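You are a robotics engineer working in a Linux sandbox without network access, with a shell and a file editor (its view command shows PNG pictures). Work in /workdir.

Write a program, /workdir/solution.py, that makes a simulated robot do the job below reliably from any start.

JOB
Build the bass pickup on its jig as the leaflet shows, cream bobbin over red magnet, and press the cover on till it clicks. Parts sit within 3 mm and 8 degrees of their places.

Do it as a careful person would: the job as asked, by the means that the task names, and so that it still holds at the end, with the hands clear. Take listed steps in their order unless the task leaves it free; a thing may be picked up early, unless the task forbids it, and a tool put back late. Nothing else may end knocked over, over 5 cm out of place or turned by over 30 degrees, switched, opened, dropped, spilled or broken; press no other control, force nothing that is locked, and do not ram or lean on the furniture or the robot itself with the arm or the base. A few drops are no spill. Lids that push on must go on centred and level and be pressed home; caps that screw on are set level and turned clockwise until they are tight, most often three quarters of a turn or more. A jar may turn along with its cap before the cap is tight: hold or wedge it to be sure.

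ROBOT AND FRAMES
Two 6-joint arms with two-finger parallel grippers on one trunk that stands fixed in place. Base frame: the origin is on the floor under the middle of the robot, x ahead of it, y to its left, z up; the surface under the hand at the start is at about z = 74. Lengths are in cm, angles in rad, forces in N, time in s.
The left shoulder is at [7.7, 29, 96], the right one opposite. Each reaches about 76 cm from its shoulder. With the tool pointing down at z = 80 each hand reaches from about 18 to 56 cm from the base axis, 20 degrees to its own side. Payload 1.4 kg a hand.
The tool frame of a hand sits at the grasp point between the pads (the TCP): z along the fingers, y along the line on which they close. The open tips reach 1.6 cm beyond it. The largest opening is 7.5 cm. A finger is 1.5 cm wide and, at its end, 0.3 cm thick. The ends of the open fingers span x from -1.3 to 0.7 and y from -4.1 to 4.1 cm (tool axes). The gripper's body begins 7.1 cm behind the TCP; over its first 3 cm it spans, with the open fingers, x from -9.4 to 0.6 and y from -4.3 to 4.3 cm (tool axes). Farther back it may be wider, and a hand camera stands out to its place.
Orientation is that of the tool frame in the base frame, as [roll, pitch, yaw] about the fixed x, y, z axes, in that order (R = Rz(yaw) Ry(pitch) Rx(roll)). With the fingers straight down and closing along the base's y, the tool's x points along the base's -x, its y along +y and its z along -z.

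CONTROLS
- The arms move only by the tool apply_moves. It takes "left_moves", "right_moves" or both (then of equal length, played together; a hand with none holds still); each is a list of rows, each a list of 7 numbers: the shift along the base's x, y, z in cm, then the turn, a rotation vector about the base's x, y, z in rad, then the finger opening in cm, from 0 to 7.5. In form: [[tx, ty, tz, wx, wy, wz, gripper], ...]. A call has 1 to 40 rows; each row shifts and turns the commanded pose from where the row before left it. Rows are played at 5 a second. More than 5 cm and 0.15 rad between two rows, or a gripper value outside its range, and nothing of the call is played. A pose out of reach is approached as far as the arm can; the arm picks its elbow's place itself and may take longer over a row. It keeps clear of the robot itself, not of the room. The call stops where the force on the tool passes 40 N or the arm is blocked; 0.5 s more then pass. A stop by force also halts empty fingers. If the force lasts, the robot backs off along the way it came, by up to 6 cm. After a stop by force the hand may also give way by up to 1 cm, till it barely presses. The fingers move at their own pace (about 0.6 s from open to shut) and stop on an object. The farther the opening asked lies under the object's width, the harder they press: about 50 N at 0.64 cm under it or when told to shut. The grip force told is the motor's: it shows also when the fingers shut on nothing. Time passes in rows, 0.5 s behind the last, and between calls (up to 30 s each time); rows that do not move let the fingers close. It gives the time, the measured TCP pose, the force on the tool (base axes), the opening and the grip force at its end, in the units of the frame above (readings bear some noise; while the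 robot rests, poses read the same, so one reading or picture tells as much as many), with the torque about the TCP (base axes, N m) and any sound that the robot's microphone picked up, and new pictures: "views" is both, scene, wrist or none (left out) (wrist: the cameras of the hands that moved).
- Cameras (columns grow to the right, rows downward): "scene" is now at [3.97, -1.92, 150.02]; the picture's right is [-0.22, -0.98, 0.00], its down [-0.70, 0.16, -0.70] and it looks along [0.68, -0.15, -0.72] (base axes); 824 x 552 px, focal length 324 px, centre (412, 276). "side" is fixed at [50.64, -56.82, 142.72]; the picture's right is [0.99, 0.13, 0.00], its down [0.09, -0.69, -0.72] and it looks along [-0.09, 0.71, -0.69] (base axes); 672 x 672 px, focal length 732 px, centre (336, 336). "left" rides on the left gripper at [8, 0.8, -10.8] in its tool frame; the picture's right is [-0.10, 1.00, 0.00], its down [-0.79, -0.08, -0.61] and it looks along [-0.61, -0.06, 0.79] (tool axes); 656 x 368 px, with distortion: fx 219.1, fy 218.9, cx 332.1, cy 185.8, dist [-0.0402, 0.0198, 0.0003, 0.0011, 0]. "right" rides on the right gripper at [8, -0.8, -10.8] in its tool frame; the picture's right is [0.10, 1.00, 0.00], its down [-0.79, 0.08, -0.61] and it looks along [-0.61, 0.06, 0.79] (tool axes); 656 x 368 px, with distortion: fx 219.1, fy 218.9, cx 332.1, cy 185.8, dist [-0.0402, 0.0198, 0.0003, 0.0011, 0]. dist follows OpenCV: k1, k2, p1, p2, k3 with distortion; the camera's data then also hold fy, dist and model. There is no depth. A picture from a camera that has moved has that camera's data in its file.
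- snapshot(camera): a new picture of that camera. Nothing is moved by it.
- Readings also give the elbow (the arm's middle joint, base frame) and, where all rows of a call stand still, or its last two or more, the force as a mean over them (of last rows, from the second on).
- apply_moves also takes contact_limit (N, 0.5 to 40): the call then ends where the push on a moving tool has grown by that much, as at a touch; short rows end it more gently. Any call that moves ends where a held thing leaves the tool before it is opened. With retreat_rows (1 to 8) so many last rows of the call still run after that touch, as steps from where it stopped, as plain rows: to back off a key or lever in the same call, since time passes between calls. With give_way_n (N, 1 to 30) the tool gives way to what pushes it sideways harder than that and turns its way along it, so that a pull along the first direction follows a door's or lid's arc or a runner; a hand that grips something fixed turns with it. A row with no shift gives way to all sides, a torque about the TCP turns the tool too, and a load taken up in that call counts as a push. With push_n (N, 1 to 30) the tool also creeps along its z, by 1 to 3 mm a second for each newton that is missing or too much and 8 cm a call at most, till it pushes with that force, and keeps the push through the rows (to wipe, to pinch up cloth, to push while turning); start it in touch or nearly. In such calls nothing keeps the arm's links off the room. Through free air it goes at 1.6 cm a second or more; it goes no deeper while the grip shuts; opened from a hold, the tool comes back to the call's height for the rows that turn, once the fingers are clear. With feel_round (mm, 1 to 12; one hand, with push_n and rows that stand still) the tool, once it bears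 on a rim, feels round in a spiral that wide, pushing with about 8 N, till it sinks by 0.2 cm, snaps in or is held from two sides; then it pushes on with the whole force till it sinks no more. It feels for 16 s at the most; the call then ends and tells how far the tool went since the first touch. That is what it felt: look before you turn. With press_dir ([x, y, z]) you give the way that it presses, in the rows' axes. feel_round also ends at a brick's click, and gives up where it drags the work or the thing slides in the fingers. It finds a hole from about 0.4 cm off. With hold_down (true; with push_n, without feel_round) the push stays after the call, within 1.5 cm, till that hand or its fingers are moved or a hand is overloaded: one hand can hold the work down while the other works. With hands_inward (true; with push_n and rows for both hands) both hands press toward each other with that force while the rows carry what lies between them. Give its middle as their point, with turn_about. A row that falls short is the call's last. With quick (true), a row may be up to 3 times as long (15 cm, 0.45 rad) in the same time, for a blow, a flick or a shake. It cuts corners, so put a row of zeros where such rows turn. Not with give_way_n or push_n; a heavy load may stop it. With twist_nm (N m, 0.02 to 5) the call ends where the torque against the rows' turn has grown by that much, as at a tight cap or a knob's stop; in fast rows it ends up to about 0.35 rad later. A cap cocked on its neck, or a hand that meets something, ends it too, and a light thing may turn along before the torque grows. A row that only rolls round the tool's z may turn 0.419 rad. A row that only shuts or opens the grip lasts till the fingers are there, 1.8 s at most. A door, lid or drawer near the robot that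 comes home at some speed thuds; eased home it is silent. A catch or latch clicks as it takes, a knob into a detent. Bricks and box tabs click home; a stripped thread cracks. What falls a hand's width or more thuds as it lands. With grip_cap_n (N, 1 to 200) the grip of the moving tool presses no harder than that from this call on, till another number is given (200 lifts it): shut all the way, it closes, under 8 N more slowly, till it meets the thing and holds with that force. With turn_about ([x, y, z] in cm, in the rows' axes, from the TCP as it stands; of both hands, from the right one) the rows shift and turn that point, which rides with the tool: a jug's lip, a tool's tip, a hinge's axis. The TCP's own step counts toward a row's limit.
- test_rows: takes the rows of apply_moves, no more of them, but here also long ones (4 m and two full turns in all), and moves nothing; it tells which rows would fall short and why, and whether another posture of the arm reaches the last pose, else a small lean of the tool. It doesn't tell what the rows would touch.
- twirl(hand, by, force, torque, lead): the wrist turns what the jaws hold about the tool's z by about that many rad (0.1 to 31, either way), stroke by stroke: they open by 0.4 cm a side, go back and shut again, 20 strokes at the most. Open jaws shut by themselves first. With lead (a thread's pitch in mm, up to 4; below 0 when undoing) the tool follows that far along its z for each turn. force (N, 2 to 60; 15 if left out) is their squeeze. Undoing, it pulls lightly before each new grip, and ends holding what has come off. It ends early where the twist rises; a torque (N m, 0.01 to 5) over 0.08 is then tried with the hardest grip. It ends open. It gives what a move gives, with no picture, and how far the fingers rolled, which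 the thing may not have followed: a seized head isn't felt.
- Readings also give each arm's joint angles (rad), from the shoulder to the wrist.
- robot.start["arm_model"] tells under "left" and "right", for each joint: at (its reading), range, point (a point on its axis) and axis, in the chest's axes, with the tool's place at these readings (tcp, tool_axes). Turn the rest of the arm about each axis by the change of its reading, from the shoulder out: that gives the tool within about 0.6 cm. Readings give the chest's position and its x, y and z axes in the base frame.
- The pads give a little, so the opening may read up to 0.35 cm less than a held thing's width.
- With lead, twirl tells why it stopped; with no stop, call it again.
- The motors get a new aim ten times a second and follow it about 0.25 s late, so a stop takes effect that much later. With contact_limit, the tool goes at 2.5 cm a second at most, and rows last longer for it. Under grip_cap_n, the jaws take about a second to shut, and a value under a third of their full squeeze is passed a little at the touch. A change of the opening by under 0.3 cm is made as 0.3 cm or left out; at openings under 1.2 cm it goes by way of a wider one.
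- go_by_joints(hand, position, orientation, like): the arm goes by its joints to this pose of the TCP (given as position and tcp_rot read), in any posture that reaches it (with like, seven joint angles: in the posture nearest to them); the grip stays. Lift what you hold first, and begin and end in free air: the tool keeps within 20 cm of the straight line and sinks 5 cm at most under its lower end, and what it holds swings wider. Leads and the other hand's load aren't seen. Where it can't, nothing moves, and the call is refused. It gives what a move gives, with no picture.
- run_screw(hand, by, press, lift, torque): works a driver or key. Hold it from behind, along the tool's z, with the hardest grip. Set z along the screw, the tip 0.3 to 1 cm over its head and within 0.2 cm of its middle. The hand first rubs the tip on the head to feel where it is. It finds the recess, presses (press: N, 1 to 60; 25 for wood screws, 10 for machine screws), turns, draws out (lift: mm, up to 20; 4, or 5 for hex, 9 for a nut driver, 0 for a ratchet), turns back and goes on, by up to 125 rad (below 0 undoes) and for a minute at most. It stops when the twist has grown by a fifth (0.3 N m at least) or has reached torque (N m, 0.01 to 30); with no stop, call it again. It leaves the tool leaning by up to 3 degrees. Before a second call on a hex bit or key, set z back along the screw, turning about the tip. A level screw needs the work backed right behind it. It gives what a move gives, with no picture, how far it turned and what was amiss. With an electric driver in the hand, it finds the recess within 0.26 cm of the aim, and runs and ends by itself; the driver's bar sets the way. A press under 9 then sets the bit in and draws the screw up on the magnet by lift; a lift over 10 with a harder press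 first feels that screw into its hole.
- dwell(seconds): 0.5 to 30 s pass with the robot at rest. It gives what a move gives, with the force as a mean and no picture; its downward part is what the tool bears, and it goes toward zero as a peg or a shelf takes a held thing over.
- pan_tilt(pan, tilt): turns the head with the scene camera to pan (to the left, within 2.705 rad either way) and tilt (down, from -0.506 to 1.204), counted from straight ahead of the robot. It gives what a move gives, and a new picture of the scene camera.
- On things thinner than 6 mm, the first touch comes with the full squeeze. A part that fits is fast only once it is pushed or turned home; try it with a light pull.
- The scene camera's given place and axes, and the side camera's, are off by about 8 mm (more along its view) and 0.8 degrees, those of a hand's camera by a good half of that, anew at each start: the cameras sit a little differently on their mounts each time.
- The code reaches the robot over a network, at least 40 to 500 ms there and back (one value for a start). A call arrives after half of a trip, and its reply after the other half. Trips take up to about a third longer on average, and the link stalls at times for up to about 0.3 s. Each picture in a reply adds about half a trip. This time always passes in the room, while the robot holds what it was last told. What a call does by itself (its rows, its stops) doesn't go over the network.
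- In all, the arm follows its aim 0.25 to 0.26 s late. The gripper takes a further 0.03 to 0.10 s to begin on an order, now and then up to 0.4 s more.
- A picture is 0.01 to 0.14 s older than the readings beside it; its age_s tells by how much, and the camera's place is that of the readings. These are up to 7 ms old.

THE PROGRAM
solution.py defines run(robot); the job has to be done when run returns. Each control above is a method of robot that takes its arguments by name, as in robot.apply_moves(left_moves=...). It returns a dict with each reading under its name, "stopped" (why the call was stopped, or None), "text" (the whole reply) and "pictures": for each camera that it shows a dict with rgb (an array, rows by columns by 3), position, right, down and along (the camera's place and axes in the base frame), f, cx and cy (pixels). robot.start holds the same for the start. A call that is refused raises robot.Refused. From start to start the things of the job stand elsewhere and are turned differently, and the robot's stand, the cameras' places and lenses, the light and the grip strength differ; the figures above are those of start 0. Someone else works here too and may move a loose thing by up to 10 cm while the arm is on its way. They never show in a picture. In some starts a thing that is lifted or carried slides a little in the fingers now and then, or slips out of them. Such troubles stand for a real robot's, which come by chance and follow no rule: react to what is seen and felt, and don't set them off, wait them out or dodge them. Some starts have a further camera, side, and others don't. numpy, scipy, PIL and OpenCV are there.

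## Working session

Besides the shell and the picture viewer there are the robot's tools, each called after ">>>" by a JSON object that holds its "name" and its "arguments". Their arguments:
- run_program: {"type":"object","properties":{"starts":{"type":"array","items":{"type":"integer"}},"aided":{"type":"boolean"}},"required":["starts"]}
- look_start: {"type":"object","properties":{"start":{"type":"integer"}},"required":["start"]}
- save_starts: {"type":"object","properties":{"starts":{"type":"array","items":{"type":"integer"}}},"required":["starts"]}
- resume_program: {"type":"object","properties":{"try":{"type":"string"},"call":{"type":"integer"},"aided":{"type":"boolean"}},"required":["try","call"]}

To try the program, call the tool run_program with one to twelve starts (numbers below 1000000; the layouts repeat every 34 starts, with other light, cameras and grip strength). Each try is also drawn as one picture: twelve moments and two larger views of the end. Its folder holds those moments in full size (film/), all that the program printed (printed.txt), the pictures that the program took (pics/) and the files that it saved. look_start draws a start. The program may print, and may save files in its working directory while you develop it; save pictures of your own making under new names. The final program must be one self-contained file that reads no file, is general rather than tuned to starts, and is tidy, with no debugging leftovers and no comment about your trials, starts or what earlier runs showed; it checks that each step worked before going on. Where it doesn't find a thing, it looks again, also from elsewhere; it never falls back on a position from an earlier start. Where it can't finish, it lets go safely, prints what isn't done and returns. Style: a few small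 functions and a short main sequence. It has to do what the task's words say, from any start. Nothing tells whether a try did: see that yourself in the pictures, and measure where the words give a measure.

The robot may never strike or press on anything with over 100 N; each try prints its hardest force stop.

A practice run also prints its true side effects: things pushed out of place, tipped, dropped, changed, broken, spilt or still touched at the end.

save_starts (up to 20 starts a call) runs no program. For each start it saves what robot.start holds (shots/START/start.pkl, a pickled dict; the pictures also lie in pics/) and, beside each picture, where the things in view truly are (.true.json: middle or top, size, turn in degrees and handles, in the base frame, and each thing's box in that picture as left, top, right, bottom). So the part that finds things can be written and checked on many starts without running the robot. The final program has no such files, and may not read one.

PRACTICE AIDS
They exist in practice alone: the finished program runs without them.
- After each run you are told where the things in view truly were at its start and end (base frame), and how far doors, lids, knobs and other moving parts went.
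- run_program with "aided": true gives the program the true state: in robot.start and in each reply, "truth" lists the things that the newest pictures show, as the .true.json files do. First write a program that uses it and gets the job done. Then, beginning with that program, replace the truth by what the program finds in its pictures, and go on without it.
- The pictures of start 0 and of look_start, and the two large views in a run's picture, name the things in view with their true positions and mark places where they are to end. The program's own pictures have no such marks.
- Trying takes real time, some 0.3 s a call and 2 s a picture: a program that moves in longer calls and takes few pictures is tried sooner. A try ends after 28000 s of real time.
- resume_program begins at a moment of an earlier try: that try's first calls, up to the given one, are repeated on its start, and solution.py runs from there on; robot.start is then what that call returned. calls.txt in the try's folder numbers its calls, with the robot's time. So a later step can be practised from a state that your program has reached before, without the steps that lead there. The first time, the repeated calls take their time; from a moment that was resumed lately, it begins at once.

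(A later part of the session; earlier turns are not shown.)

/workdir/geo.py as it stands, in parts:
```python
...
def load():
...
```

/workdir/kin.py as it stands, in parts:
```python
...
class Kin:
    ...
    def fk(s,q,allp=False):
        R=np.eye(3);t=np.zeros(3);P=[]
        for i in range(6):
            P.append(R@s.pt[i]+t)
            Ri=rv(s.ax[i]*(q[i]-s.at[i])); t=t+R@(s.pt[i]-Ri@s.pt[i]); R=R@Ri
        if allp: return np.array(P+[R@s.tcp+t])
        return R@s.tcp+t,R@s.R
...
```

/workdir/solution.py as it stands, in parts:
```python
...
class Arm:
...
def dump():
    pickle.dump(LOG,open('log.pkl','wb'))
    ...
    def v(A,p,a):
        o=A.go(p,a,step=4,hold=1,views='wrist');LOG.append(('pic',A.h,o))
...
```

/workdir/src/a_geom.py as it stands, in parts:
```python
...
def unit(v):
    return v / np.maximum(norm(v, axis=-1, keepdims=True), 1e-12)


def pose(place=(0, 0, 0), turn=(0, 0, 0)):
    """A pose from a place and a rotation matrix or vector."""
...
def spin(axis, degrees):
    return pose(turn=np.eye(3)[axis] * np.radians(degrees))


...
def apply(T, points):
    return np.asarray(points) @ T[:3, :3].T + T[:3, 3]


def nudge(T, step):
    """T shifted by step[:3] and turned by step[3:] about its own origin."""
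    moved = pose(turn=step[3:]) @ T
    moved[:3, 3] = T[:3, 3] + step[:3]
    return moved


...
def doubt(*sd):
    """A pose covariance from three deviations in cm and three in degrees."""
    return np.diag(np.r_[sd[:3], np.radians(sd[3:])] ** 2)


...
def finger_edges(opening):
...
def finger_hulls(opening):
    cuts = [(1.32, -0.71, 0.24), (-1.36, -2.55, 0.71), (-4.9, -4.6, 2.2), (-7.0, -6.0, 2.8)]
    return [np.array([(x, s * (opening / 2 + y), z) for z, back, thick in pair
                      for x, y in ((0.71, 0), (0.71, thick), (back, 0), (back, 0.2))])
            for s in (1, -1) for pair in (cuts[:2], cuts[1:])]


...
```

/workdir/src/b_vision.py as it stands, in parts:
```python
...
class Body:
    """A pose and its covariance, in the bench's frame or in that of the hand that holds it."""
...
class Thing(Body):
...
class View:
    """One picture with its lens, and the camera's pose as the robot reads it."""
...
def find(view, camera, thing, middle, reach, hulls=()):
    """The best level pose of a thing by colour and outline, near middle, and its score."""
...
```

View /tmp/o6.png

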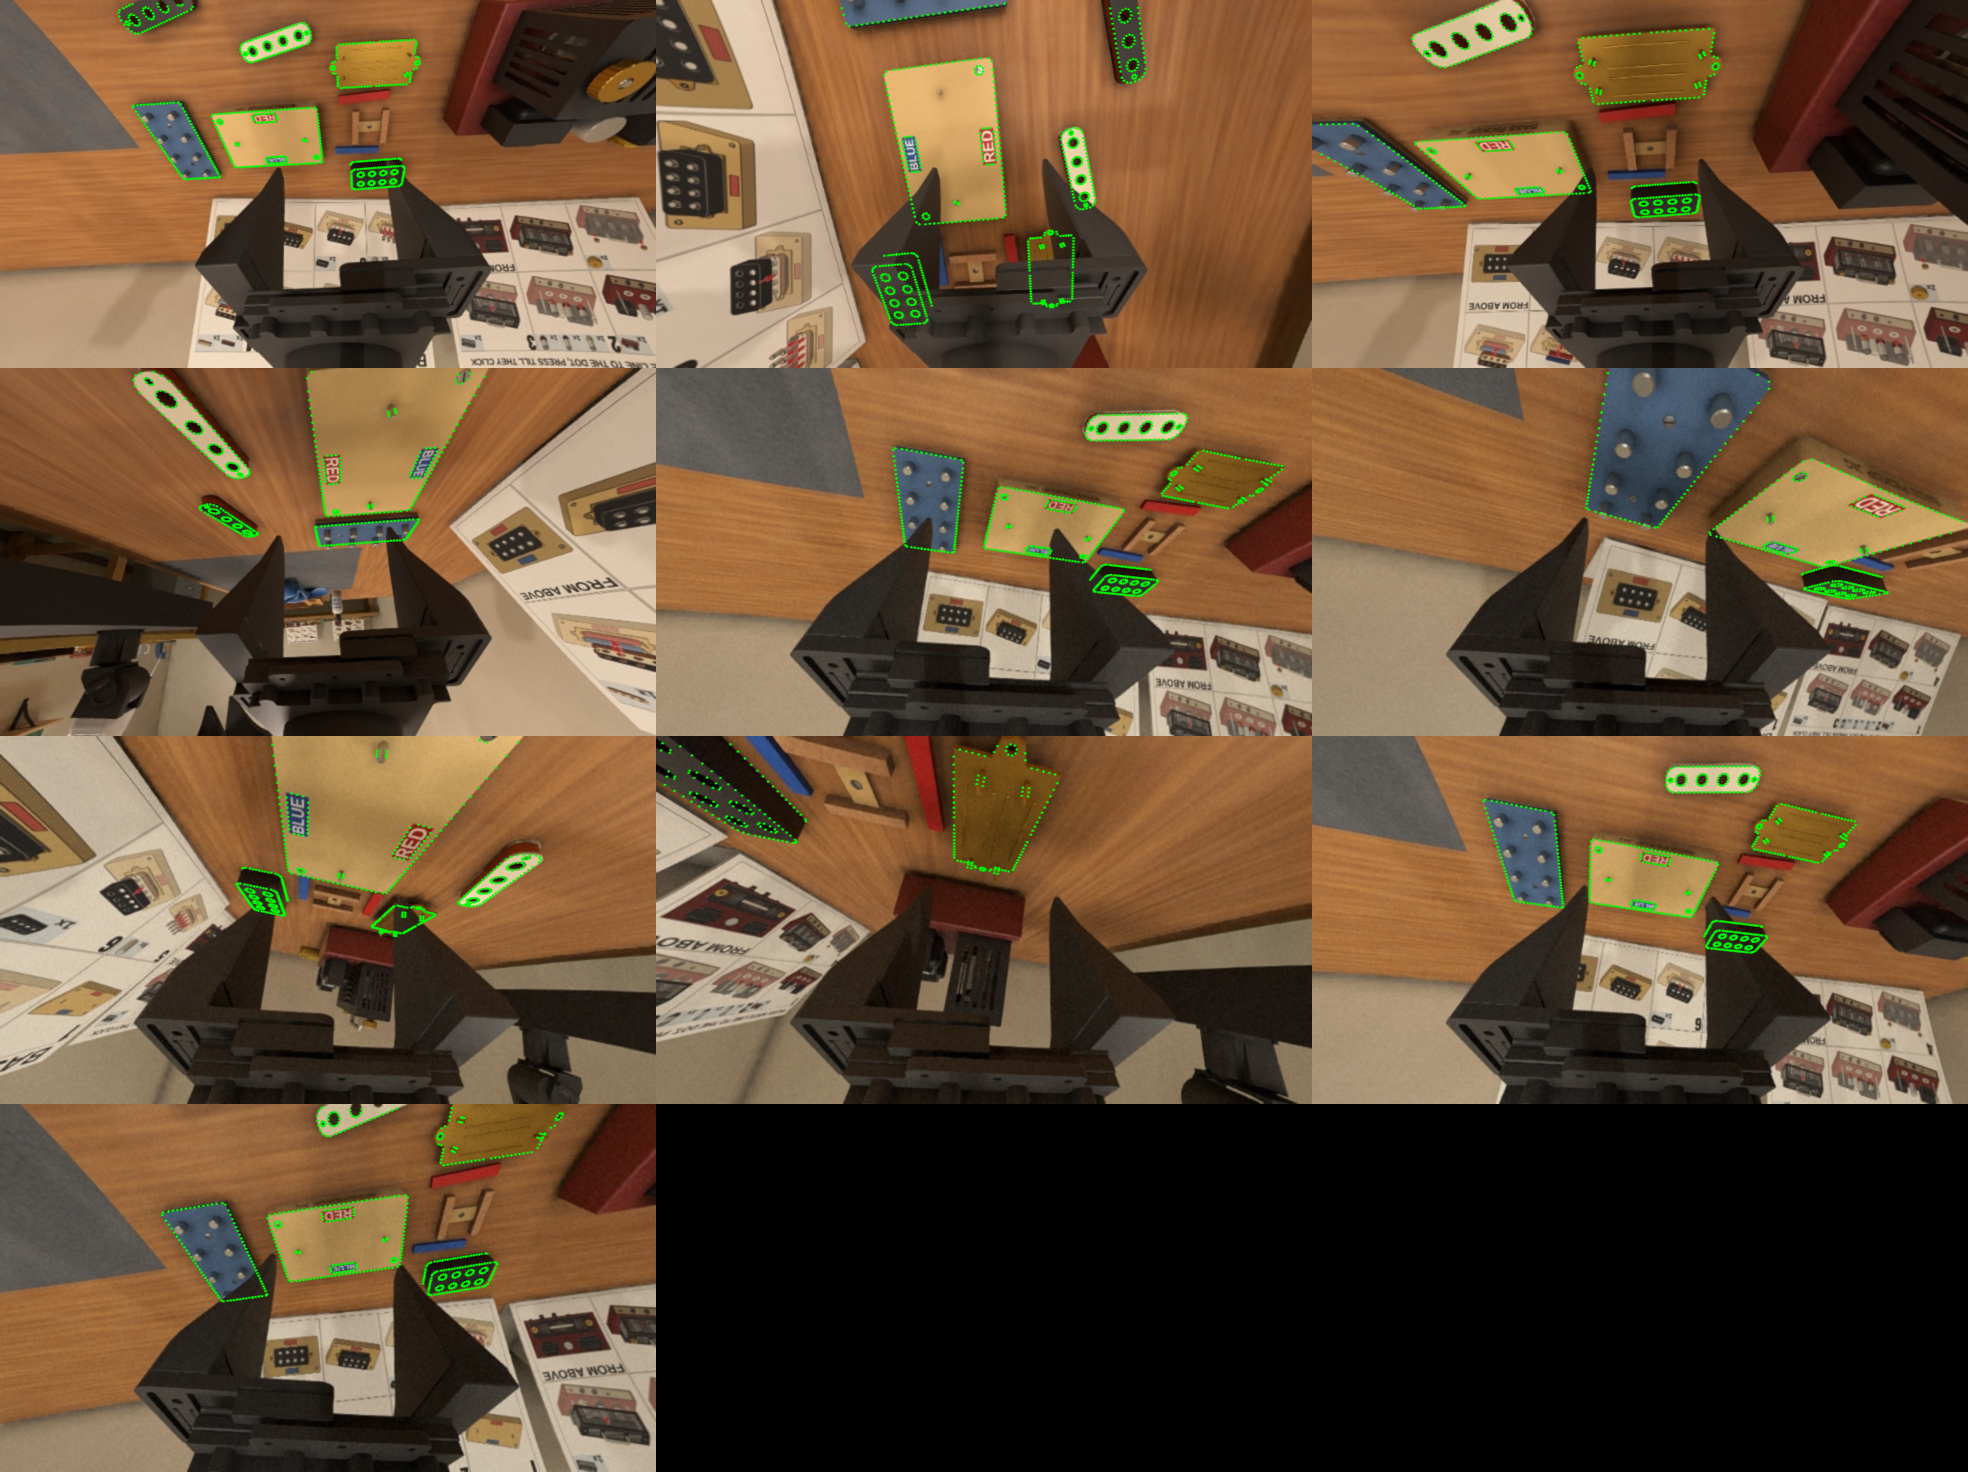

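```bash
cd /workdir && cat > t7.py <<'E'
from t5 import *
from kin import Kin
D=pickle.load(open('err.pkl','rb'))
for n in(0,3,15,22,29):
  for h in('left','right'):
    for d in D:
        if d[:2]==(n,h):print(n,h[0],d[3][:3,3].round(0),gap(d[3],d[4])*[1,1,1,57.3,57.3,57.3],np.sqrt(np.diag(d[5]))*[1,1,1,57.3,57.3,57.3])
E
python3 t7.py | cut -c1-110
```

```text
0 l [46.  9. 94.] [ 0.49 -1.14  1.26 -3.47 -5.62  2.08] [0.06 0.05 0.04 0.12 0.14 0.08]
0 l [49.  1. 83.] [-0.09 -0.06  0.3  -1.13 -2.24  2.09] [0.02 0.03 0.03 0.19 0.17 0.08]
0 l [48. 14. 84.] [-0.2  -0.6   0.14 -2.02 -2.87  2.  ] [0.03 0.02 0.03 0.07 0.08 0.08]
0 l [49.  0. 83.] [-0.49 -0.39  0.28 -1.93 -1.59  1.69] [0.02 0.02 0.02 0.09 0.1  0.08]
0 r [ 46. -10.  89.] [ 0.11 -0.09 -0.08 -0.87 -0.42 -3.07] [0.03 0.03 0.04 0.1  0.13 0.08]
0 r [ 54. -16.  80.] [-0.15  0.11 -0.06  0.25 -0.18 -2.91] [0.02 0.02 0.02 0.06 0.09 0.07]
0 r [54. -1. 81.] [-0.3  -0.39 -0.08 -1.09  1.33 -2.9 ] [0.01 0.02 0.01 0.08 0.09 0.06]
0 r [44. 13. 81.] [-0.36 -0.36 -0.3  -1.13  0.86 -2.94] [0.05 0.05 0.04 0.18 0.14 0.22]
0 r [46. -3. 90.] [-0.    0.14 -0.13 -0.81 -0.68 -2.75] [0.04 0.04 0.04 0.11 0.15 0.08]
0 r [48. -3. 88.] [ 0.11 -0.06 -0.17 -1.33 -0.28 -2.74] [0.03 0.03 0.02 0.12 0.13 0.08]
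3 l [46.  9. 95.] [ 0.02  0.57 -0.25 -1.98  3.28  0.85] [0.06 0.04 0.04 0.11 0.15 0.08]
3 l [49.  1. 83.] [ 0.28  1.18 -0.21 -1.66  3.42  1.12] [0.03 0.04 0.03 0.25 0.17 0.08]
3 l [47. 14. 84.] [-0.1   0.51 -0.42 -2.2   3.75  0.53] [0.03 0.02 0.03 0.07 0.09 0.08]
3 l [49.  0. 84.] [-0.02  0.87 -0.36 -1.06  3.85  0.2 ] [0.02 0.02 0.02 0.09 0.09 0.07]
3 r [ 46. -10.  88.] [ 0.06  0.41 -0.04  0.24 -3.29  3.04] [0.03 0.03 0.04 0.09 0.12 0.07]
3 r [ 54. -16.  80.] [ 0.03  0.42  0.41 -1.14 -3.2   2.96] [0.02 0.02 0.02 0.06 0.09 0.07]
3 r [54. -1. 82.] [ 0.25  0.48  0.24  0.24 -5.1   2.27] [0.01 0.01 0.01 0.07 0.1  0.06]
3 r [44. 13. 81.] [ 0.06  0.86  0.2   1.07 -4.79  2.21] [0.04 0.05 0.04 0.14 0.12 0.21]
3 r [46. -3. 90.] [-0.15  0.74 -0.1   0.55 -3.22  3.37] [0.03 0.03 0.04 0.09 0.14 0.08]
3 r [48. -3. 88.] [ 0.5   1.    1.    1.58 -5.95  3.43] [0.03 0.03 0.03 0.1  0.15 0.07]
15 l [47.  8. 94.] [-0.23  0.45 -0.86  2.01  2.58  2.19] [0.05 0.05 0.05 0.12 0.16 0.1 ]
15 l [49.  1. 83.] [ 0.44  0.85 -0.73  2.41  2.89  2.29] [0.02 0.03 0.02 0.18 0.11 0.07]
15 l [48. 14. 84.] [-0.03  0.35 -0.37  1.1   2.35  2.15] [0.03 0.02 0.03 0.08 0.1  0.09]
15 l [50. -0. 84.] [-0.04  0.81 -0.61  2.27  3.15  1.98] [0.01 0.01 0.01 0.08 0.08 0.07]
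15 r [ 46. -10.  88.] [ 0.04  0.19 -0.1  -0.3  -2.01  0.14] [0.04 0.03 0.05 0.1  0.14 0.09]
15 r [ 55. -16.  81.] [-0.08  0.29  0.23 -0.63 -1.78  0.03] [0.02 0.02 0.03 0.07 0.09 0.07]
15 r [54. -1. 81.] [-0.05  0.1   0.04 -0.67 -2.28 -0.25] [0.01 0.01 0.01 0.07 0.07 0.06]
15 r [44. 13. 80.] [-0.16  0.39 -0.12 -0.08 -1.89  0.15] [0.04 0.03 0.03 0.17 0.31 0.24]
15 r [46. -4. 90.] [-0.18  0.51 -0.16 -0.19 -1.94  0.44] [0.03 0.04 0.04 0.11 0.14 0.09]
15 r [49. -3. 88.] [-0.03  0.41 -0.12 -0.35 -2.11  0.47] [0.03 0.04 0.03 0.16 0.16 0.09]
22 l [46.  9. 94.] [-0.04 -0.01 -0.1   0.2   0.25  1.11] [0.05 0.04 0.04 0.09 0.15 0.08]
22 l [50.  1. 83.] [ 0.12  0.49 -0.31  0.64  0.89  1.2 ] [0.02 0.03 0.02 0.21 0.16 0.08]
22 l [48. 14. 83.] [-0.08 -0.01 -0.16 -0.08  0.57  0.98] [0.03 0.02 0.03 0.07 0.1  0.09]
22 l [50.  0. 83.] [-0.15  0.24 -0.24  0.49  1.15  0.93] [0.02 0.02 0.02 0.09 0.1  0.07]
22 r [ 46. -10.  88.] [-0.16  0.21  0.03  0.85 -2.55  1.27] [0.03 0.03 0.03 0.08 0.12 0.07]
22 r [ 54. -16.  80.] [-0.17  0.22  0.45  0.07 -2.84  1.39] [0.02 0.02 0.03 0.06 0.1  0.07]
22 r [54. -1. 81.] [-0.14  0.22  0.34  0.96 -3.27  0.96] [0.01 0.01 0.01 0.07 0.09 0.06]
22 r [44. 13. 81.] [-0.45  0.47  0.24  1.51 -2.99  1.02] [0.05 0.06 0.04 0.14 0.13 0.22]
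22 r [46. -3. 91.] [-0.43  0.48  0.01  1.2  -2.57  1.6 ] [0.04 0.03 0.03 0.08 0.14 0.07]
22 r [47. -4. 88.] [ 0.57  0.86  1.54  2.72 -6.1   1.67] [0.04 0.03 0.03 0.09 0.16 0.07]
29 l [47.  8. 94.] [-0.05  0.53 -0.55  0.78  2.68  1.63] [0.05 0.04 0.04 0.1  0.14 0.08]
29 l [50.  1. 83.] [ 0.35  0.94 -0.69  1.18  3.09  1.76] [0.02 0.04 0.02 0.24 0.15 0.07]
29 l [48. 14. 83.] [-0.06  0.38 -0.45  0.24  2.93  1.49] [0.03 0.02 0.03 0.07 0.1  0.08]
29 l [50. -0. 84.] [-0.1   0.8  -0.67  1.59  3.49  1.29] [0.02 0.02 0.02 0.09 0.1  0.07]
29 r [ 46. -10.  88.] [-0.12  0.4  -0.06  0.89 -3.26 -1.45] [0.03 0.03 0.03 0.09 0.12 0.07]
29 r [ 54. -16.  80.] [-0.1   0.39  0.49  0.96 -3.11 -1.1 ] [0.02 0.02 0.03 0.06 0.09 0.07]
29 r [54. -1. 81.] [-0.4   0.09  0.28  0.52 -2.56 -1.42] [0.01 0.02 0.01 0.07 0.09 0.06]
29 r [44. 13. 81.] [-0.58  0.49  0.13  1.11 -2.21 -1.41] [0.04 0.05 0.04 0.15 0.12 0.21]
29 r [46. -4. 90.] [ 0.2   1.02  0.75  2.31 -5.   -1.1 ] [0.04 0.04 0.04 0.1  0.14 0.08]
29 r [47. -3. 88.] [ 0.22  0.82  1.04  2.33 -6.   -1.12] [0.03 0.03 0.03 0.1  0.15 0.07]
```

```bash
cd /workdir && cat > t7.py <<'E'
from t5 import *
from kin import Kin
np.set_printoptions(precision=0,suppress=True,linewidth=160,formatter={'float':lambda x:'%5.0f'%x})
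D=pickle.load(open('err.pkl','rb'))
s=pickle.load(open('shots/1/start.pkl','rb'))
def jac(k,q):
    A=pose(*k.fk(q));return np.array([gap(A,pose(*k.fk(q+d))) for d in np.eye(6)*1e-5]).T/1e-5
for n in(0,3,15,22,29,30,31):
  L=[e for e in pickle.load(open(f'runs/008_start{n}/log.pkl','rb')) if e[0]=='pic'][1:]
  for h in('left','right'):
    k=Kin(s,h)
    for d,e in zip([d for d in D if d[:2]==(n,h)],[e for e in L if e[1]==h]):
        q=d[2][[0,1,3,4,5,6]];print(n,h[0],q*57.3,np.linalg.solve(jac(k,q),gap(d[3],d[4]))*1e3,e[2]['pictures'][h]['age_s'],'reach' in e[2]['text'])
E
python3 t7.py
```

```text
0 l [   26    54    34    89    91    26] [   10  -153   223  -184    -9    47] 0.029 True
0 l [   23    54    67    52    69   112] [    4   -66   122  -115     2    43] 0.042 False
0 l [   21    43    78    47    94    20] [    8   -58    97   -96    -6    45] 0.032 False
0 l [   29    52    64    45    61   -56] [    8   -70   132  -125    -3    46] 0.036 False
0 r [   24    47    59    69    91    24] [    1    -0     3    -2    22    52] 0.03 False
0 r [   17    46    83    27    93     6] [    5    -5    12    -9    20    52] 0.049 False
0 r [   26    63    49    51    59   -59] [    1   -15    27   -11    22    54] 0.04 False
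0 r [   44    62    53    40    65   -41] [    5   -18    42   -22    27    54] 0.025 False
0 r [   32    61    30    85    92    31] [    6   -11    25   -15    23    53] 0.038 False
0 r [   27    70    19    88    84    57] [    4   -35    72   -37    26    51] 0.033 True
3 l [   26    51    38    85    91    26] [  -32    46   -69    59   -58   -10] 0.023 True
3 l [   23    52    70    50    69   112] [  -38    30   -35    53   -52   -13] 0.023 False
3 l [   21    41    81    47    94    21] [  -33    39   -51    58   -63   -11] 0.047 False
3 l [   30    50    67    44    61   -56] [  -31    37   -54    72   -56   -12] 0.036 False
3 r [   25    47    59    68    92    24] [   17   -54    92   -93    17   -37] 0.039 False
3 r [   17    46    83    27    93     6] [   18   -39    67   -78    18   -45] 0.043 False
3 r [   26    63    48    51    59   -59] [   15   -75   144  -131    26   -40] 0.044 False
3 r [   44    61    53    41    65   -41] [   22   -43    85   -99    33   -38] 0.024 False
3 r [   32    60    30    84    92    31] [   24  -123   238  -169    18   -37] 0.048 False
3 r [   27    70    17    89    86    52] [   22  -554  1071  -619    21   -39] 0.029 True
15 l [   26    53    36    84    91    26] [   -4    66   -86    77    16    33] 0.046 True
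15 l [   23    53    68    51    69   112] [  -12    45   -74    81    22    27] 0.035 False
15 l [   21    43    78    47    94    20] [   -6    43   -61    66    10    30] 0.024 False
15 l [   29    52    65    44    61   -56] [   -9    45   -72    83    15    24] 0.033 False
15 r [   24    46    61    68    92    24] [   10   -31    56   -54    20     6] 0.035 False
15 r [   17    46    81    27    93     6] [   13   -24    41   -44    23     3] 0.041 False
15 r [   26    63    49    51    60   -59] [   11   -50    96   -80    31     7] 0.031 False
15 r [   44    62    54    40    65   -41] [   15   -18    43   -48    27     1] 0.027 False
15 r [   32    59    32    83    92    31] [   18   -63   125   -89    21     8] 0.026 False
15 r [   26    70    18    88    84    57] [   15  -263   532  -299    22     5] 0.042 True
22 l [   26    53    35    87    91    26] [   -0     4    -4     5     3    19] 0.029 True
22 l [   23    54    66    52    69   112] [   -8     6    -3    11     6    14] 0.033 False
22 l [   21    43    78    47    94    20] [   -1     8    -7    10    -2    17] 0.026 False
22 l [   29    53    63    46    61   -56] [   -2     8    -8    14     2    16] 0.035 False
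22 r [   25    47    60    68    92    24] [    9   -62   104   -89     4   -14] 0.016 False
22 r [   17    46    82    27    93     6] [    9   -49    83   -83     5   -20] 0.033 False
22 r [   26    62    50    50    60   -59] [    7   -81   152  -123     6   -14] 0.024 False
22 r [   44    61    55    39    65   -41] [   17   -65   128  -115    15    -9] 0.043 False
22 r [   31    60    30    84    92    31] [   16  -170   325  -205     4   -13] 0.026 False
22 r [   28    69    18    90    88    46] [   14  -595  1128  -648     8   -16] 0.042 True
29 l [   26    53    37    84    91    26] [  -13    65   -97    80    -6    16] 0.038 True
29 l [   23    54    67    52    69   112] [  -19    45   -64    73    -1    13] 0.046 False
29 l [   21    43    79    47    94    21] [  -13    46   -63    67   -11    16] 0.03 False
29 l [   29    52    63    45    61   -56] [  -13    49   -76    88    -2    12] 0.042 False
29 r [   25    47    60    68    92    25] [   11   -73   127  -111    13    35] 0.037 False
29 r [   17    46    82    27    93     6] [   10   -51    86   -91    12    26] 0.041 False
29 r [   26    62    49    50    60   -59] [   10  -103   197  -155    21    34] 0.05 False
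29 r [   44    61    55    39    65   -40] [   20   -67   136  -126    31    38] 0.03 False
29 r [   31    62    29    85    92    31] [   18  -201   352  -245    14    36] 0.051 False
29 r [   28    69    20    89    88    46] [   16  -606  1163  -670    15    35] 0.032 True
30 l [   26    53    36    87    91    26] [   10    33   -57    38    24   -22] 0.104 True
30 l [   23    54    68    51    69   112] [    4    18   -27    27    31   -25] 0.094 False
30 l [   21    42    79    46    94    20] [   10    16   -21    20    24   -20] 0.119 False
30 l [   29    52    65    45    61   -56] [    8    18   -28    24    30   -24] 0.115 False
30 r [   25    48    58    69    92    25] [  -20    17   -19    28   -21    35] 0.105 False
30 r [   17    47    83    27    93     7] [  -14    17   -20    28   -23    38] 0.1 False
30 r [   25    63    48    51    59   -59] [  -20    23   -36    46   -20    37] 0.102 False
30 r [   44    61    55    39    65   -40] [  -21    13    -2    32   -19    31] 0.131 False
30 r [   32    60    32    83    92    31] [  -14    32   -46    43   -18    35] 0.122 False
30 r [   29    67    21    86    89    43] [  -13    30   -45    39   -12    41] 0.118 True
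31 l [   26    53    35    88    91    26] [  -19    23   -34    32   -36    20] 0.072 True
31 l [   23    54    67    52    69   112] [  -25    17   -18    27   -36    17] 0.101 False
31 l [   21    42    79    47    94    20] [  -19    20   -25    30   -37    20] 0.096 False
31 l [   29    52    64    45    61   -56] [  -17    17   -25    32   -27    22] 0.076 False
31 r [   25    48    58    69    92    25] [    7    16   -27    18    22   -29] 0.073 False
31 r [   17    46    83    26    93     6] [   13     9   -12    10    24   -29] 0.066 False
31 r [   26    62    50    50    60   -59] [    6    14   -23    12    26   -29] 0.094 False
31 r [   44    61    55    39    65   -40] [    5    22   -31    17    25   -31] 0.086 False
31 r [   32    60    32    84    92    31] [   12    42   -76    45    24   -28] 0.082 False
31 r [   29    67    22    87    89    44] [   12    43   -95    46    27   -31] 0.094 True
```

```bash
cd /workdir && cat > t7.py <<'E'
from t5 import *
from kin import Kin
np.set_printoptions(precision=2,suppress=True,linewidth=160)
D=pickle.load(open('err.pkl','rb'))
s=pickle.load(open('shots/1/start.pkl','rb'))
def jac(k,q):
    A=pose(*k.fk(q));return np.array([gap(A,pose(*k.fk(q+d))) for d in np.eye(6)*1e-5]).T/1e-5
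K={h:Kin(s,h) for h in('left','right')}
G={}
for d in D:
    q=d[2][[0,1,3,4,5,6]]
    if q[3]<1.4:G.setdefault(d[:2],[]).append((jac(K[d[1]],q),d[3],gap(d[3],d[4]),d[5]))
from scipy.optimize import minimize
def basis(J,T):
    B=np.zeros((6,6));B[:3,:3]=T[:3,:3];B[3:,3:]=T[:3,:3]
    return np.c_[J,np.eye(6)[:,:3],B]
def nll(p,show=False):
    s=np.exp(p);P=np.diag(np.r_[s[:6],s[6:9],[s[9]]*3,[s[10]]*3]**2);t=0
    for g in G.values():
        H=np.vstack([basis(J,T) for J,T,_,_ in g]);e=np.concatenate([x[2] for x in g])
        S=H@P@H.T+block_diag(*[J@np.diag(s[11:17]**2)@J.T+c+np.diag([s[17]**2]*3+[1e-6]*3) for J,_,_,c in g])
        t+=e@np.linalg.solve(S,e)+np.linalg.slogdet(S)[1]
    return t
p=np.log([.02]*6+[.2]*3+[.1,.005]+[.003]*6+[.05]);r=minimize(nll,p,method='L-BFGS-B',bounds=[(-9,1)]*18)
np.set_printoptions(precision=4);s=np.exp(r.x);print('joint',s[:6],'base',s[6:9],'tool',s[9:11],'noise',s[11:17],s[17])
E
python3 t7.py
```

```text
joint [0.0078 0.0038 0.006  0.0322 0.026  0.0378] base [0.8713 0.297  0.0007] tool [0.0467 0.0009] noise [0.0024 0.0016 0.0009 0.0006 0.0047 0.0001] 0.026469093507473417
```

```bash
cd /workdir && cat > src/c_arm.py <<'E'


# -------------------------------------------------------------------- arms

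JOINTS = [0, 1, 3, 4, 5, 6]
FRICTION = np.array([4.5, 18, 16, 16, 8, 8]) * 1e-3  # how far each joint trails its command
BACKLASH = np.array([2.5, 1.6, 1.2, 2.0, 4.5, 2.0]) * 1e-3
CORNER = np.array([0.706, 0, 1.315])  # the fingertips' corner on the camera's side


def attitude(yaw, lean):
    """Fingers down, the camera behind them as seen along yaw, the tips leant away from it."""
    return spin(2, yaw) @ spin(1, 180 - lean)


def raised(T, height):
    return pose((0, 0, height)) @ T


class Hand(Body):
    """An arm whose pose is the true one, as far as its camera has shown the readings' errors."""

    def __init__(self, robot, side):
        super().__init__()
        self.robot, self.side, self.sign = robot, side, 1 if side == "left" else -1
        model, chest = robot.start["arm_model"][side], np.array(robot.start["chest position"])
        self.q = self.zero = np.array(model["at"])[JOINTS]
        self.limits = (np.array(model["range"])[JOINTS] + np.outer([0.1, 0.1, 0.2, 0.07, 0.1, 0.05], (1, -1))).T
        self.points, self.axes = np.array(model["point"])[JOINTS] + chest, unit(np.array(model["axis"])[JOINTS])
        self.tool = pose(model["tcp"] + chest, Rotation.from_matrix(np.array(model["tool_axes"]).T).as_matrix())
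        self.bias = np.zeros(9)  # six joint offsets and a shift of the base
        self.bias_cov = np.diag([0.025, 0.006, 0.008, 0.035, 0.03, 0.04, 1.5, 1.3, 0.3]) ** 2
        self.sag, self.grip, self.view, self.load = np.zeros(6), 7.5, None, None
        self.read(robot.start)
        self.command = self.q
        self.eye = Body()
        self.eye.pose = inv(self.reading) @ View(robot.start["pictures"][side]).pose
        self.eye.cov = doubt(0.4, 0.4, 0.55, 0.4, 0.4, 0.4)

    def chain(self, q):
        """The tool's pose at these joint angles, and its Jacobian."""
        T, points, axes = np.eye(4), [], []
        for point, axis, angle in zip(self.points, self.axes, q - self.zero):
            points.append(apply(T, point))
            axes.append(T[:3, :3] @ axis)
            turn = cv2.Rodrigues(axis * angle)[0]
            T = T @ pose(point - turn @ point, turn)
        T = T @ self.tool
        return T, np.c_[np.cross(axes, T[:3, 3] - points), axes].T

    def solve(self, target, q, limits=(-9, 9)):
        """Joint angles as near to the target as the limits allow, and the miss that is left."""
        scale = np.array([1, 1, 1, 12, 12, 12])
        for _ in range(25):
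            T, J = self.chain(q)
            miss, J = gap(T, target) * scale, J * scale[:, None]
            if norm(miss) < 1e-3:
                break
            pull = J.T @ miss
            J = J * ~((q <= limits[0]) & (pull < 0) | (q >= limits[1]) & (pull > 0))
            step = np.linalg.solve(J.T @ J + np.eye(6), J.T @ miss)
            q = np.clip(q + step / max(1, abs(step).max() / 0.4), *limits)
        return q, norm(miss)

    def joints(self, target, q=None):
        """The joint readings at which the tool truly is at the target, and the miss."""
        q = np.array([0, 0.9, 1.1, 0.8, 1.57, 0]) if q is None else q
        q, miss = self.solve(pose(-self.bias[6:]) @ target, q + self.bias[:6], self.limits + self.bias[:6])
        return q - self.bias[:6], miss

    def read(self, reply):
        self.reply, self.opening = reply, reply[self.side + "_opening"]
        turn = Rotation.from_euler("xyz", reply[self.side + "_tcp_rot"]).as_matrix()
        self.reading = pose(reply[self.side + "_position"], turn)
        self.q = self.solve(self.reading, np.array(reply[self.side + "_joint angles"])[JOINTS])[0]
        self.predict()

    def predict(self):
        T, J = self.chain(self.q + self.bias[:6])
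        self.pose, self.slopes = pose(self.bias[6:]) @ T, np.c_[J, np.eye(6)[:, :3]]
        self.cov = self.slopes @ self.bias_cov @ self.slopes.T

    def loosen(self, factor=1.0):
        self.bias_cov = self.bias_cov + np.diag(factor * np.r_[BACKLASH, 0.03, 0.03, 0.03]) ** 2
        self.predict()

    def learn(self, seen, cov):
        """Take in a measured pose of the tool."""
        gain = self.bias_cov @ self.slopes.T @ inv(self.cov)
        self.bias_cov = self.bias_cov - gain @ (self.cov - cov) @ gain.T
        for _ in range(2):
            self.bias = self.bias + gain @ gap(self.pose, seen)
            self.predict()

    def play(self, path, grip=None, look=False, **options):
        """Command these joint angles, one set a row. False if the robot cut the move short."""
        self.grip = self.grip if grip is None else float(np.clip(grip, 0, 7.5))
        rows, before = [], self.chain(self.command)[0]
        for q in path:
            after = self.chain(q)[0]
            step = gap(before, after)
            count = int(max(norm(step[:3]) / 4.8, norm(step[3:]) / 0.145)) + 1
            rows += [[*map(float, step / count), self.grip]] * count
            before = after
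        while rows:
            batch, rows = rows[:40], rows[40:]
            if look and not rows:
                options["views"] = "wrist"
            self.read(self.robot.apply_moves(**{self.side + "_moves": batch}, **options))
            shots = self.reply.get("pictures") or {}
            self.view = View(shots[self.side]) if self.side in shots else None
            if self.reply["stopped"] or "out of reach" in self.reply["text"]:
                self.command = self.q
                return False
        self.command = path[-1]
        return True

    def hold(self, rows=1, **options):
        return self.play([self.command] * rows, **options)

    def move(self, *targets, **options):
        """Go along straight lines through the targets."""
        q, path = self.command - self.sag, []
        here = pose(self.bias[6:]) @ self.chain(q + self.bias[:6])[0]
        for target in targets:
            step = gap(here, target)
            count = int(max(norm(step[:3]) / 3.5, norm(step[3:]) / 0.13)) + 1
            for k in range(count):
                q = self.joints(nudge(here, step * (k + 1) / count), q)[0]
                path.append(q + self.sag)
            here = target
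        return self.play(path + path[-1:], **options)
E
cat > src/d_job.py <<'E'


# ------------------------------------------------------------------- bench

class Bench:
    def __init__(self, robot):
        self.robot = robot
        self.hands = self.left, self.right = Hand(robot, "left"), Hand(robot, "right")
        kinds = dict(jig="jig", tray="tray", plate="plate", red="magnet", blue="magnet",
                     cream="bobbin", black="bobbin", cover="cover")
        self.things = {name: Thing(name, kind) for name, kind in kinds.items()}
        self.jig, self.tray = self.things["jig"], self.things["tray"]
        self.fixed = [self.jig]

    def park(self, hand):
        """Out of the head camera's way, and high over everything."""
        rest = pose((24, 36 * hand.sign, 102)) @ attitude(0, 0)
        if norm(hand.pose[:3, 3] - rest[:3, 3]) > 4:
            x, y, z = hand.pose[:3, 3]
            if y * hand.sign > 20:
                hand.move(raised(hand.pose, 102 - z), rest)
            else:
                hand.move(raised(hand.pose, max(86 - z, 0)), pose((36, 12 * hand.sign, 100)) @ attitude(0, 0), rest)

    def survey(self, things):
        for hand in self.hands:
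            self.park(hand)
        view = View(self.robot.pan_tilt(pan=0, tilt=1.0)["pictures"]["scene"])
        for thing in things:
            rise = dict(plate=1.2, magnet=0.3).get(thing.kind, 0)
            thing.pose, thing.match = find(view, view.pose, thing, np.array([46, 3, TABLE + thing.size[2] / 2 + rise]), 28)
            thing.cov = doubt(0.6, 0.5, 0.4 if rise else 0.02, 0.2, 0.2, 4)

    def blockers(self, hand):
        own = [Body(hull=hull, holder=hand) for hull in finger_hulls(hand.opening) + [GRIPPER_BODY]]
        return own, [t for t in self.things.values() if t.holder in (None, hand)]

    def look(self, hand, focus=(), search=()):
        """Measure the hand and the things in focus in the hand's newest picture."""
        if hand.view is None:
            hand.hold(look=True)
        hand.loosen()
        own, others = self.blockers(hand)
        guesses = {}
        for thing in search:
            guess, score = find(hand.view, hand.pose @ hand.eye.pose, thing, thing.pose[:3, 3], 8,
                                [apply(inv(hand.eye.pose), b.hull) for b in own])
            if score > 0.25:
                guesses[thing] = guess if guess[:3, 0] @ thing.pose[:3, 0] > 0 else guess @ spin(2, 180)
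        things = list(dict.fromkeys([*self.fixed, *focus]))
        found = fit(hand.view, hand, things, own + others, [hand, *focus], guesses)
        if sum(t.match * t.seen for t in things) > 0.4 * sum(t.seen for t in things):
            hand.learn(*found[hand])
        for thing in focus:
            if thing.match > 0.4:
                thing.pose, thing.cov = found[thing]

    def calibrate(self, hand):
        """Find how the camera sits on the hand from the fingers, and the hand's errors from the jig."""
        x, y, _ = self.jig.pose[:3, 3]
        hand.move(pose((36, 12 * hand.sign, 100)) @ attitude(0, 0),
                  pose((x - 6, y + 6 * hand.sign, 88)) @ attitude(-10 * hand.sign, 15))
        hand.hold(look=True)
        fingers = Body(finger_edges(hand.opening), holder=hand)
        hand.eye.pose = fit(hand.view, hand, [fingers], [], [hand.eye])[hand.eye][0]
        self.look(hand, search=[self.jig])
E
cat > dev/hook.py <<'E'


# ---- development hooks
import pickle, time, sys, copy
np.set_printoptions(precision=2, suppress=True, linewidth=200)
TRACE = open("trace.txt", "w", buffering=1)
DEG = np.array([1, 1, 1, 57.3, 57.3, 57.3])
CALLS = [0, 0.0]
def say(*a): print(f"[{CALLS[0]} {CALLS[1]:.0f}s]", *a, file=TRACE)
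class Spy:
    def __init__(s, r): s.r = r; s.start = r.start; s.Refused = r.Refused; s.truth = {}
    def __getattr__(s, n):
        def f(**k):
            o = getattr(s.r, n)(**k); CALLS[0] += 1; CALLS[1] = o.get("time", CALLS[1])
            odd = [l for l in o["text"].split("\n") if not l.startswith(("time:", "left", "right", "chest", "head pan"))]
            if o["stopped"] or odd: say("  !", n, o["stopped"], " | ".join(odd)[:400])
            if "truth" in o: s.truth = o["truth"]
            return o
        return f
_fit = fit
NFIT = [0]
def fit(view, hand, things, blockers, free, guesses=None):
    state = dict(call=CALLS[0], side=hand.side, hand=(hand.pose, hand.cov), eye=(hand.eye.pose, hand.eye.cov), opening=hand.opening,
                 things=[(getattr(t, "name", "fingers"), t.pose, t.cov, t.holder is hand, t in free, (guesses or {}).get(t)) for t in things],
                 blockers=[(getattr(b, "name", None), b.hull, b.pose, b.holder is hand) for b in blockers])
    r = _fit(view, hand, things, blockers, free, guesses)
    state["out"] = {("hand" if e is hand else getattr(e, "name", "eye")): v for e, v in r.items()}
    pickle.dump(state, open("fits.pkl", "ab"))
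    say("  fit", hand.side[0], " ".join(f"{getattr(t,'name','fingers')}:{t.match:.2f}/{t.seen}" for t in things if t.seen),
        " ".join(f"{'hand' if e is hand else getattr(e,'name','eye')}{gap(e.pose, v[0]) * DEG}" for e, v in r.items()))
    return r
E
cat > dev/x1.py <<'E'
def run(robot):
    robot=Spy(robot);b=Bench(robot);b.survey(b.things.values());b.jig.cov*=0
    R=b.right;b.calibrate(R)
    x,y,_=b.jig.pose[:3,3]
    def G(dx,dy,z,lean=35,yaw=90):return pose((x+dx,y+dy,z))@attitude(yaw,lean)@pose(-CORNER)
    R.move(G(0,0,81),look=True,grip=0);b.look(R)
    R.move(G(0,0,78.5),look=True);b.look(R)
    def settle(T,lift=1.2,m=.004,n=7,k=.6,up=3,comp=1.,lin=False):
        q=R.joints(T,R.q)[0];d=R.joints(raised(T,lift),q)[0]-q;s=np.where(d>0,1,-1);d=d+s*m
        a=q+R.sag;f=s*FRICTION
        prof=[k**i for i in range(n)] if not lin else [1-i/n for i in range(n)]
        path=[a+d+f]*up+[a-f+(d+2*f*(1-comp))*p for p in prof]+[a-f]*2
        R.play(path);return q,s
    def dither(T,amp=1.6,n=16,rep=1):
        q=R.joints(T,R.q)[0];d=R.joints(raised(T,1),q)[0]-q;s=np.where(d>0,1,-1)*np.array([1,1,-1,1,1,1])
        a=q+R.sag;R.play([a+s*FRICTION*amp*(-1)**i*(1-i/n) for i in range(n) for _ in range(rep)]+[a]*2);return q,s
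    V=dict(e6=lambda T:settle(T),e6u=lambda T:settle(T,comp=0),e4=lambda T:settle(T,k=.4,n=4),e75=lambda T:settle(T,k=.75,n=12),
      l3=lambda T:settle(T,lin=True,n=3),l8=lambda T:settle(T,lin=True,n=8),m15=lambda T:settle(T,m=.015),sm=lambda T:settle(T,lift=.5,n=5),
      d2=lambda T:dither(T,2.2),d15=lambda T:dither(T,1.5,10,2))
    for name,f in V.items():
        E=[];Q=[]
        for i in range(9):
            T=nudge(G(0,0,78.5),np.r_[RNG.uniform(-.15,.15,3),0,0,RNG.uniform(-.01,.01)]);q,s=f(T);E.append(gap(T,R.pose)*DEG);Q.append((R.q-q)*1e3)
        say(name,'sd',np.std(E[1:],0),'mean',np.mean(E[1:],0),'q',np.mean(Q[1:],0).round(),np.std(Q[1:],0).round(1),s)
    for lean,yaw,dx,z in((35,90,0,76),(25,20,0,76),(0,90,-22,74)):
        R.move(G(dx,0,82,lean,yaw),G(dx,0,z+1.5,lean,yaw),look=True);b.look(R)
        for dz in(0,-1,-2,-3,-5,-8,-2):
            R.move(G(dx,0,z+dz,lean,yaw));R.hold(2,look=True);p=apply(R.pose,CORNER);R.loosen(3);b.look(R)
            say('touch',lean,dz,'pred',p-(x+dx,y,z),'seen',apply(R.pose,CORNER)-(x+dx,y,z),'F',R.reply['right_wrist_force'],R.reply['right_torque'],'dq',((R.q-R.command)*1e3).round())
        R.move(G(dx,0,82,lean,yaw))
E
cat > mk.sh <<'E'
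#!/bin/sh
cd /workdir; cat src/*.py dev/hook.py "$@" > solution.py; python3 -m py_compile solution.py
E
chmod +x mk.sh; ./mk.sh dev/x1.py
```

```text
(no output)
```

>>> {"name": "run_program", "arguments": {"starts": [0,3,15,29]}}

```text
start 0: the program ran to its end; ended at 365 s after 145 calls; force stops 0; side effects: none; picture: runs/009_start0/film.png
truly, at the start (base frame, cm): brass base plate middle [44.0, 14.2, 76.0], turned -90.0 degrees; red bar magnet middle [49.1, 15.8, 74.3], turned -86.0 degrees; cream bobbin middle [41.9, 0.9, 74.6], turned -107.0 degrees; blue bar magnet middle [56.3, 18.0, 74.5], turned -84.0 degrees; black bobbin middle [39.3, -10.3, 74.6], turned -103.0 degrees; pole piece middle [48.6, -14.1, 75.5], turned -90.0 degrees; pole piece middle [48.6, -17.9, 75.5], turned -90.0 degrees; pole piece middle [52.2, -14.1, 75.5], turned -90.0 degrees; pole piece middle [52.2, -17.9, 75.5], turned -90.0 degrees; pole piece middle [55.8, -14.1, 75.5], turned -90.0 degrees; pole piece middle [55.8, -17.9, 75.5], turned -90.0 degrees; pole piece middle [59.4, -14.1, 75.5], turned -90.0 degrees; pole piece middle [59.4, -17.9, 75.5], turned -90.0 degrees; bass pickup cover middle [63.1, 11.3, 75.0], turned -88.0 degrees; thumb nut middle [42.1, 27.9, 89.7], turned -90.0 degrees; rectifier valve middle [42.1, 32.0, 82.6], turned -90.0 degrees
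truly, at the end (base frame, cm): brass base plate middle [44.0, 14.2, 76.0], turned -90.0 degrees; red bar magnet middle [49.1, 15.8, 74.3], turned -86.0 degrees; cream bobbin middle [41.9, 0.9, 74.6], turned -107.0 degrees; blue bar magnet middle [56.3, 18.0, 74.5], turned -84.0 degrees; black bobbin middle [39.3, -10.3, 74.6], turned -103.0 degrees; pole piece middle [48.6, -14.1, 75.5], turned -90.0 degrees; pole piece middle [48.6, -17.9, 75.5], turned -90.0 degrees; pole piece middle [52.2, -14.1, 75.5], turned -90.0 degrees; pole piece middle [52.2, -17.9, 75.5], turned -90.0 degrees; pole piece middle [55.8, -14.1, 75.5], turned -90.0 degrees; pole piece middle [55.8, -17.9, 75.5], turned -90.0 degrees; pole piece middle [59.4, -14.1, 75.5], turned -90.0 degrees; pole piece middle [59.4, -17.9, 75.5], turned -90.0 degrees; bass pickup cover middle [63.1, 11.3, 75.0], turned -88.0 degrees; thumb nut middle [42.1, 27.9, 89.7], turned -90.0 degrees; valve cage middle [42.1, 38.0, 86.0], turned -90.0 degrees

start 3: the program ran to its end; ended at 369 s after 145 calls; force stops 0; side effects: none; picture: runs/009_start3/film.png
truly, at the start (base frame, cm): brass base plate middle [44.0, 14.2, 76.0], turned -90.0 degrees; red bar magnet middle [50.4, 14.6, 75.2], turned -86.0 degrees; cream bobbin middle [41.0, 0.3, 74.6], turned -102.0 degrees; blue bar magnet middle [56.4, 13.8, 74.6], turned -90.0 degrees; black bobbin middle [38.6, -11.0, 74.6], turned -70.0 degrees; pole piece middle [48.6, -14.1, 75.5], turned -90.0 degrees; pole piece middle [48.6, -17.9, 75.5], turned -90.0 degrees; pole piece middle [52.2, -14.1, 75.5], turned -90.0 degrees; pole piece middle [52.2, -17.9, 75.5], turned -90.0 degrees; pole piece middle [55.8, -14.1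, 75.5], turned -81.0 degrees; pole piece middle [55.8, -17.9, 75.5], turned -90.0 degrees; pole piece middle [59.4, -14.1, 75.5], turned -90.0 degrees; pole piece middle [59.4, -17.9, 75.5], turned -90.0 degrees; bass pickup cover middle [61.6, 15.2, 75.0], turned -83.0 degrees; thumb nut middle [42.1, 48.1, 89.7], turned -90.0 degrees; valve cage middle [42.1, 38.0, 86.0], turned -90.0 degrees
truly, at the end (base frame, cm): brass base plate middle [44.0, 14.2, 76.0], turned -90.0 degrees; red bar magnet middle [50.4, 14.6, 75.2], turned -86.0 degrees; cream bobbin middle [41.0, 0.3, 74.6], turned -102.0 degrees; blue bar magnet middle [56.4, 13.8, 74.6], turned -90.0 degrees; black bobbin middle [38.6, -11.0, 74.6], turned -70.0 degrees; pole piece middle [48.6, -14.1, 75.5], turned -90.0 degrees; pole piece middle [48.6, -17.9, 75.5], turned -90.0 degrees; pole piece middle [52.2, -14.1, 75.5], turned -90.0 degrees; pole piece middle [52.2, -17.9, 75.5], turned -90.0 degrees; pole piece middle [55.8, -14.1, 75.5], turned -81.0 degrees; pole piece middle [55.8, -17.9, 75.5], turned -90.0 degrees; pole piece middle [59.4, -14.1, 75.5], turned -90.0 degrees; pole piece middle [59.4, -17.9, 75.5], turned -90.0 degrees; bass pickup cover middle [61.6, 15.2, 75.0], turned -83.0 degrees; thumb nut middle [42.1, 27.9, 89.7], turned -90.0 degrees; valve cage middle [42.1, 38.0, 86.0], turned -90.0 degrees

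start 15: the program ran to its end; ended at 385 s after 145 calls; force stops 0; side effects: none; picture: runs/009_start15/film.png
truly, at the start (base frame, cm): brass base plate middle [44.0, 14.2, 76.0], turned -90.0 degrees; red bar magnet middle [50.4, 18.0, 75.0], turned -98.0 degrees; cream bobbin middle [45.3, 1.1, 74.6], turned -95.0 degrees; blue bar magnet middle [55.1, 14.2, 75.2], turned -90.0 degrees; black bobbin middle [35.0, 1.4, 74.6], turned -58.0 degrees; pole piece middle [48.6, -14.1, 75.5], turned -90.0 degrees; pole piece middle [48.6, -17.9, 75.5], turned -90.0 degrees; pole piece middle [52.2, -14.1, 75.5], turned -90.0 degrees; pole piece middle [52.2, -17.9, 75.5], turned -90.0 degrees; pole piece middle [55.8, -14.1, 75.5], turned -90.0 degrees; pole piece middle [55.8, -17.9, 75.5], turned -90.0 degrees; pole piece middle [59.4, -14.1, 75.5], turned -90.0 degrees; pole piece middle [59.4, -17.9, 75.5], turned -90.0 degrees; bass pickup cover middle [64.5, 5.4, 75.0], turned -76.0 degrees; thumb nut middle [42.1, 27.9, 89.7], turned -90.0 degrees; rectifier valve middle [42.1, 32.0, 82.6], turned -90.0 degrees
truly, at the end (base frame, cm): brass base plate middle [44.0, 14.2, 76.0], turned -90.0 degrees; red bar magnet middle [50.4, 18.0, 75.0], turned -98.0 degrees; cream bobbin middle [45.3, 1.1, 74.6], turned -95.0 degrees; blue bar magnet middle [55.1, 14.2, 75.2], turned -90.0 degrees; black bobbin middle [35.0, 1.4, 74.6], turned -58.0 degrees; pole piece middle [48.6, -14.1, 75.5], turned -90.0 degrees; pole piece middle [48.6, -17.9, 75.5], turned -90.0 degrees; pole piece middle [52.2, -14.1, 75.5], turned -90.0 degrees; pole piece middle [52.2, -17.9, 75.5], turned -90.0 degrees; pole piece middle [55.8, -14.1,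 75.5], turned -90.0 degrees; pole piece middle [55.8, -17.9, 75.5], turned -90.0 degrees; pole piece middle [59.4, -14.1, 75.5], turned -90.0 degrees; pole piece middle [59.4, -17.9, 75.5], turned -90.0 degrees; bass pickup cover middle [64.5, 5.4, 75.0], turned -76.0 degrees; thumb nut middle [42.1, 27.9, 89.7], turned -90.0 degrees; valve cage middle [42.1, 38.0, 86.0], turned -90.0 degrees

start 29: the program ran to its end; ended at 379 s after 145 calls; force stops 0; side effects: none; picture: runs/009_start29/film.png
truly, at the start (base frame, cm): brass base plate middle [44.0, 14.2, 76.0], turned -90.0 degrees; red bar magnet middle [49.1, 15.7, 74.3], turned -84.0 degrees; cream bobbin middle [38.2, -2.4, 74.6], turned -100.0 degrees; blue bar magnet middle [57.6, 14.2, 74.3], turned -88.0 degrees; black bobbin middle [39.4, -13.3, 74.6], turned -82.0 degrees; pole piece middle [48.6, -14.1, 75.5], turned -90.0 degrees; pole piece middle [48.6, -17.9, 75.5], turned -90.0 degrees; pole piece middle [52.2, -14.1, 75.5], turned -90.0 degrees; pole piece middle [52.2, -17.9, 75.5], turned -90.0 degrees; pole piece middle [55.8, -14.1, 75.5], turned -90.0 degrees; pole piece middle [55.8, -17.9, 75.5], turned -90.0 degrees; pole piece middle [59.4, -14.1, 75.5], turned -90.0 degrees; pole piece middle [59.4, -17.9, 75.5], turned -90.0 degrees; bass pickup cover middle [61.8, 12.0, 75.0], turned -103.0 degrees; thumb nut middle [42.1, 27.9, 89.7], turned -90.0 degrees; rectifier valve middle [42.1, 32.0, 82.6], turned -90.0 degrees
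truly, at the end (base frame, cm): brass base plate middle [44.0, 14.2, 76.0], turned -90.0 degrees; red bar magnet middle [49.1, 15.7, 74.3], turned -84.0 degrees; cream bobbin middle [38.2, -2.4, 74.6], turned -100.0 degrees; blue bar magnet middle [57.6, 14.2, 74.3], turned -88.0 degrees; black bobbin middle [39.4, -13.3, 74.6], turned -82.0 degrees; pole piece middle [48.6, -14.1, 75.5], turned -90.0 degrees; pole piece middle [48.6, -17.9, 75.5], turned -90.0 degrees; pole piece middle [52.2, -14.1, 75.5], turned -90.0 degrees; pole piece middle [52.2, -17.9, 75.5], turned -90.0 degrees; pole piece middle [55.8, -14.1, 75.5], turned -90.0 degrees; pole piece middle [55.8, -17.9, 75.5], turned -90.0 degrees; pole piece middle [59.4, -14.1, 75.5], turned -90.0 degrees; pole piece middle [59.4, -17.9, 75.5], turned -90.0 degrees; bass pickup cover middle [61.8, 12.0, 75.0], turned -103.0 degrees; thumb nut middle [42.1, 27.9, 89.7], turned -90.0 degrees; valve cage middle [42.1, 38.0, 86.0], turned -90.0 degrees
```

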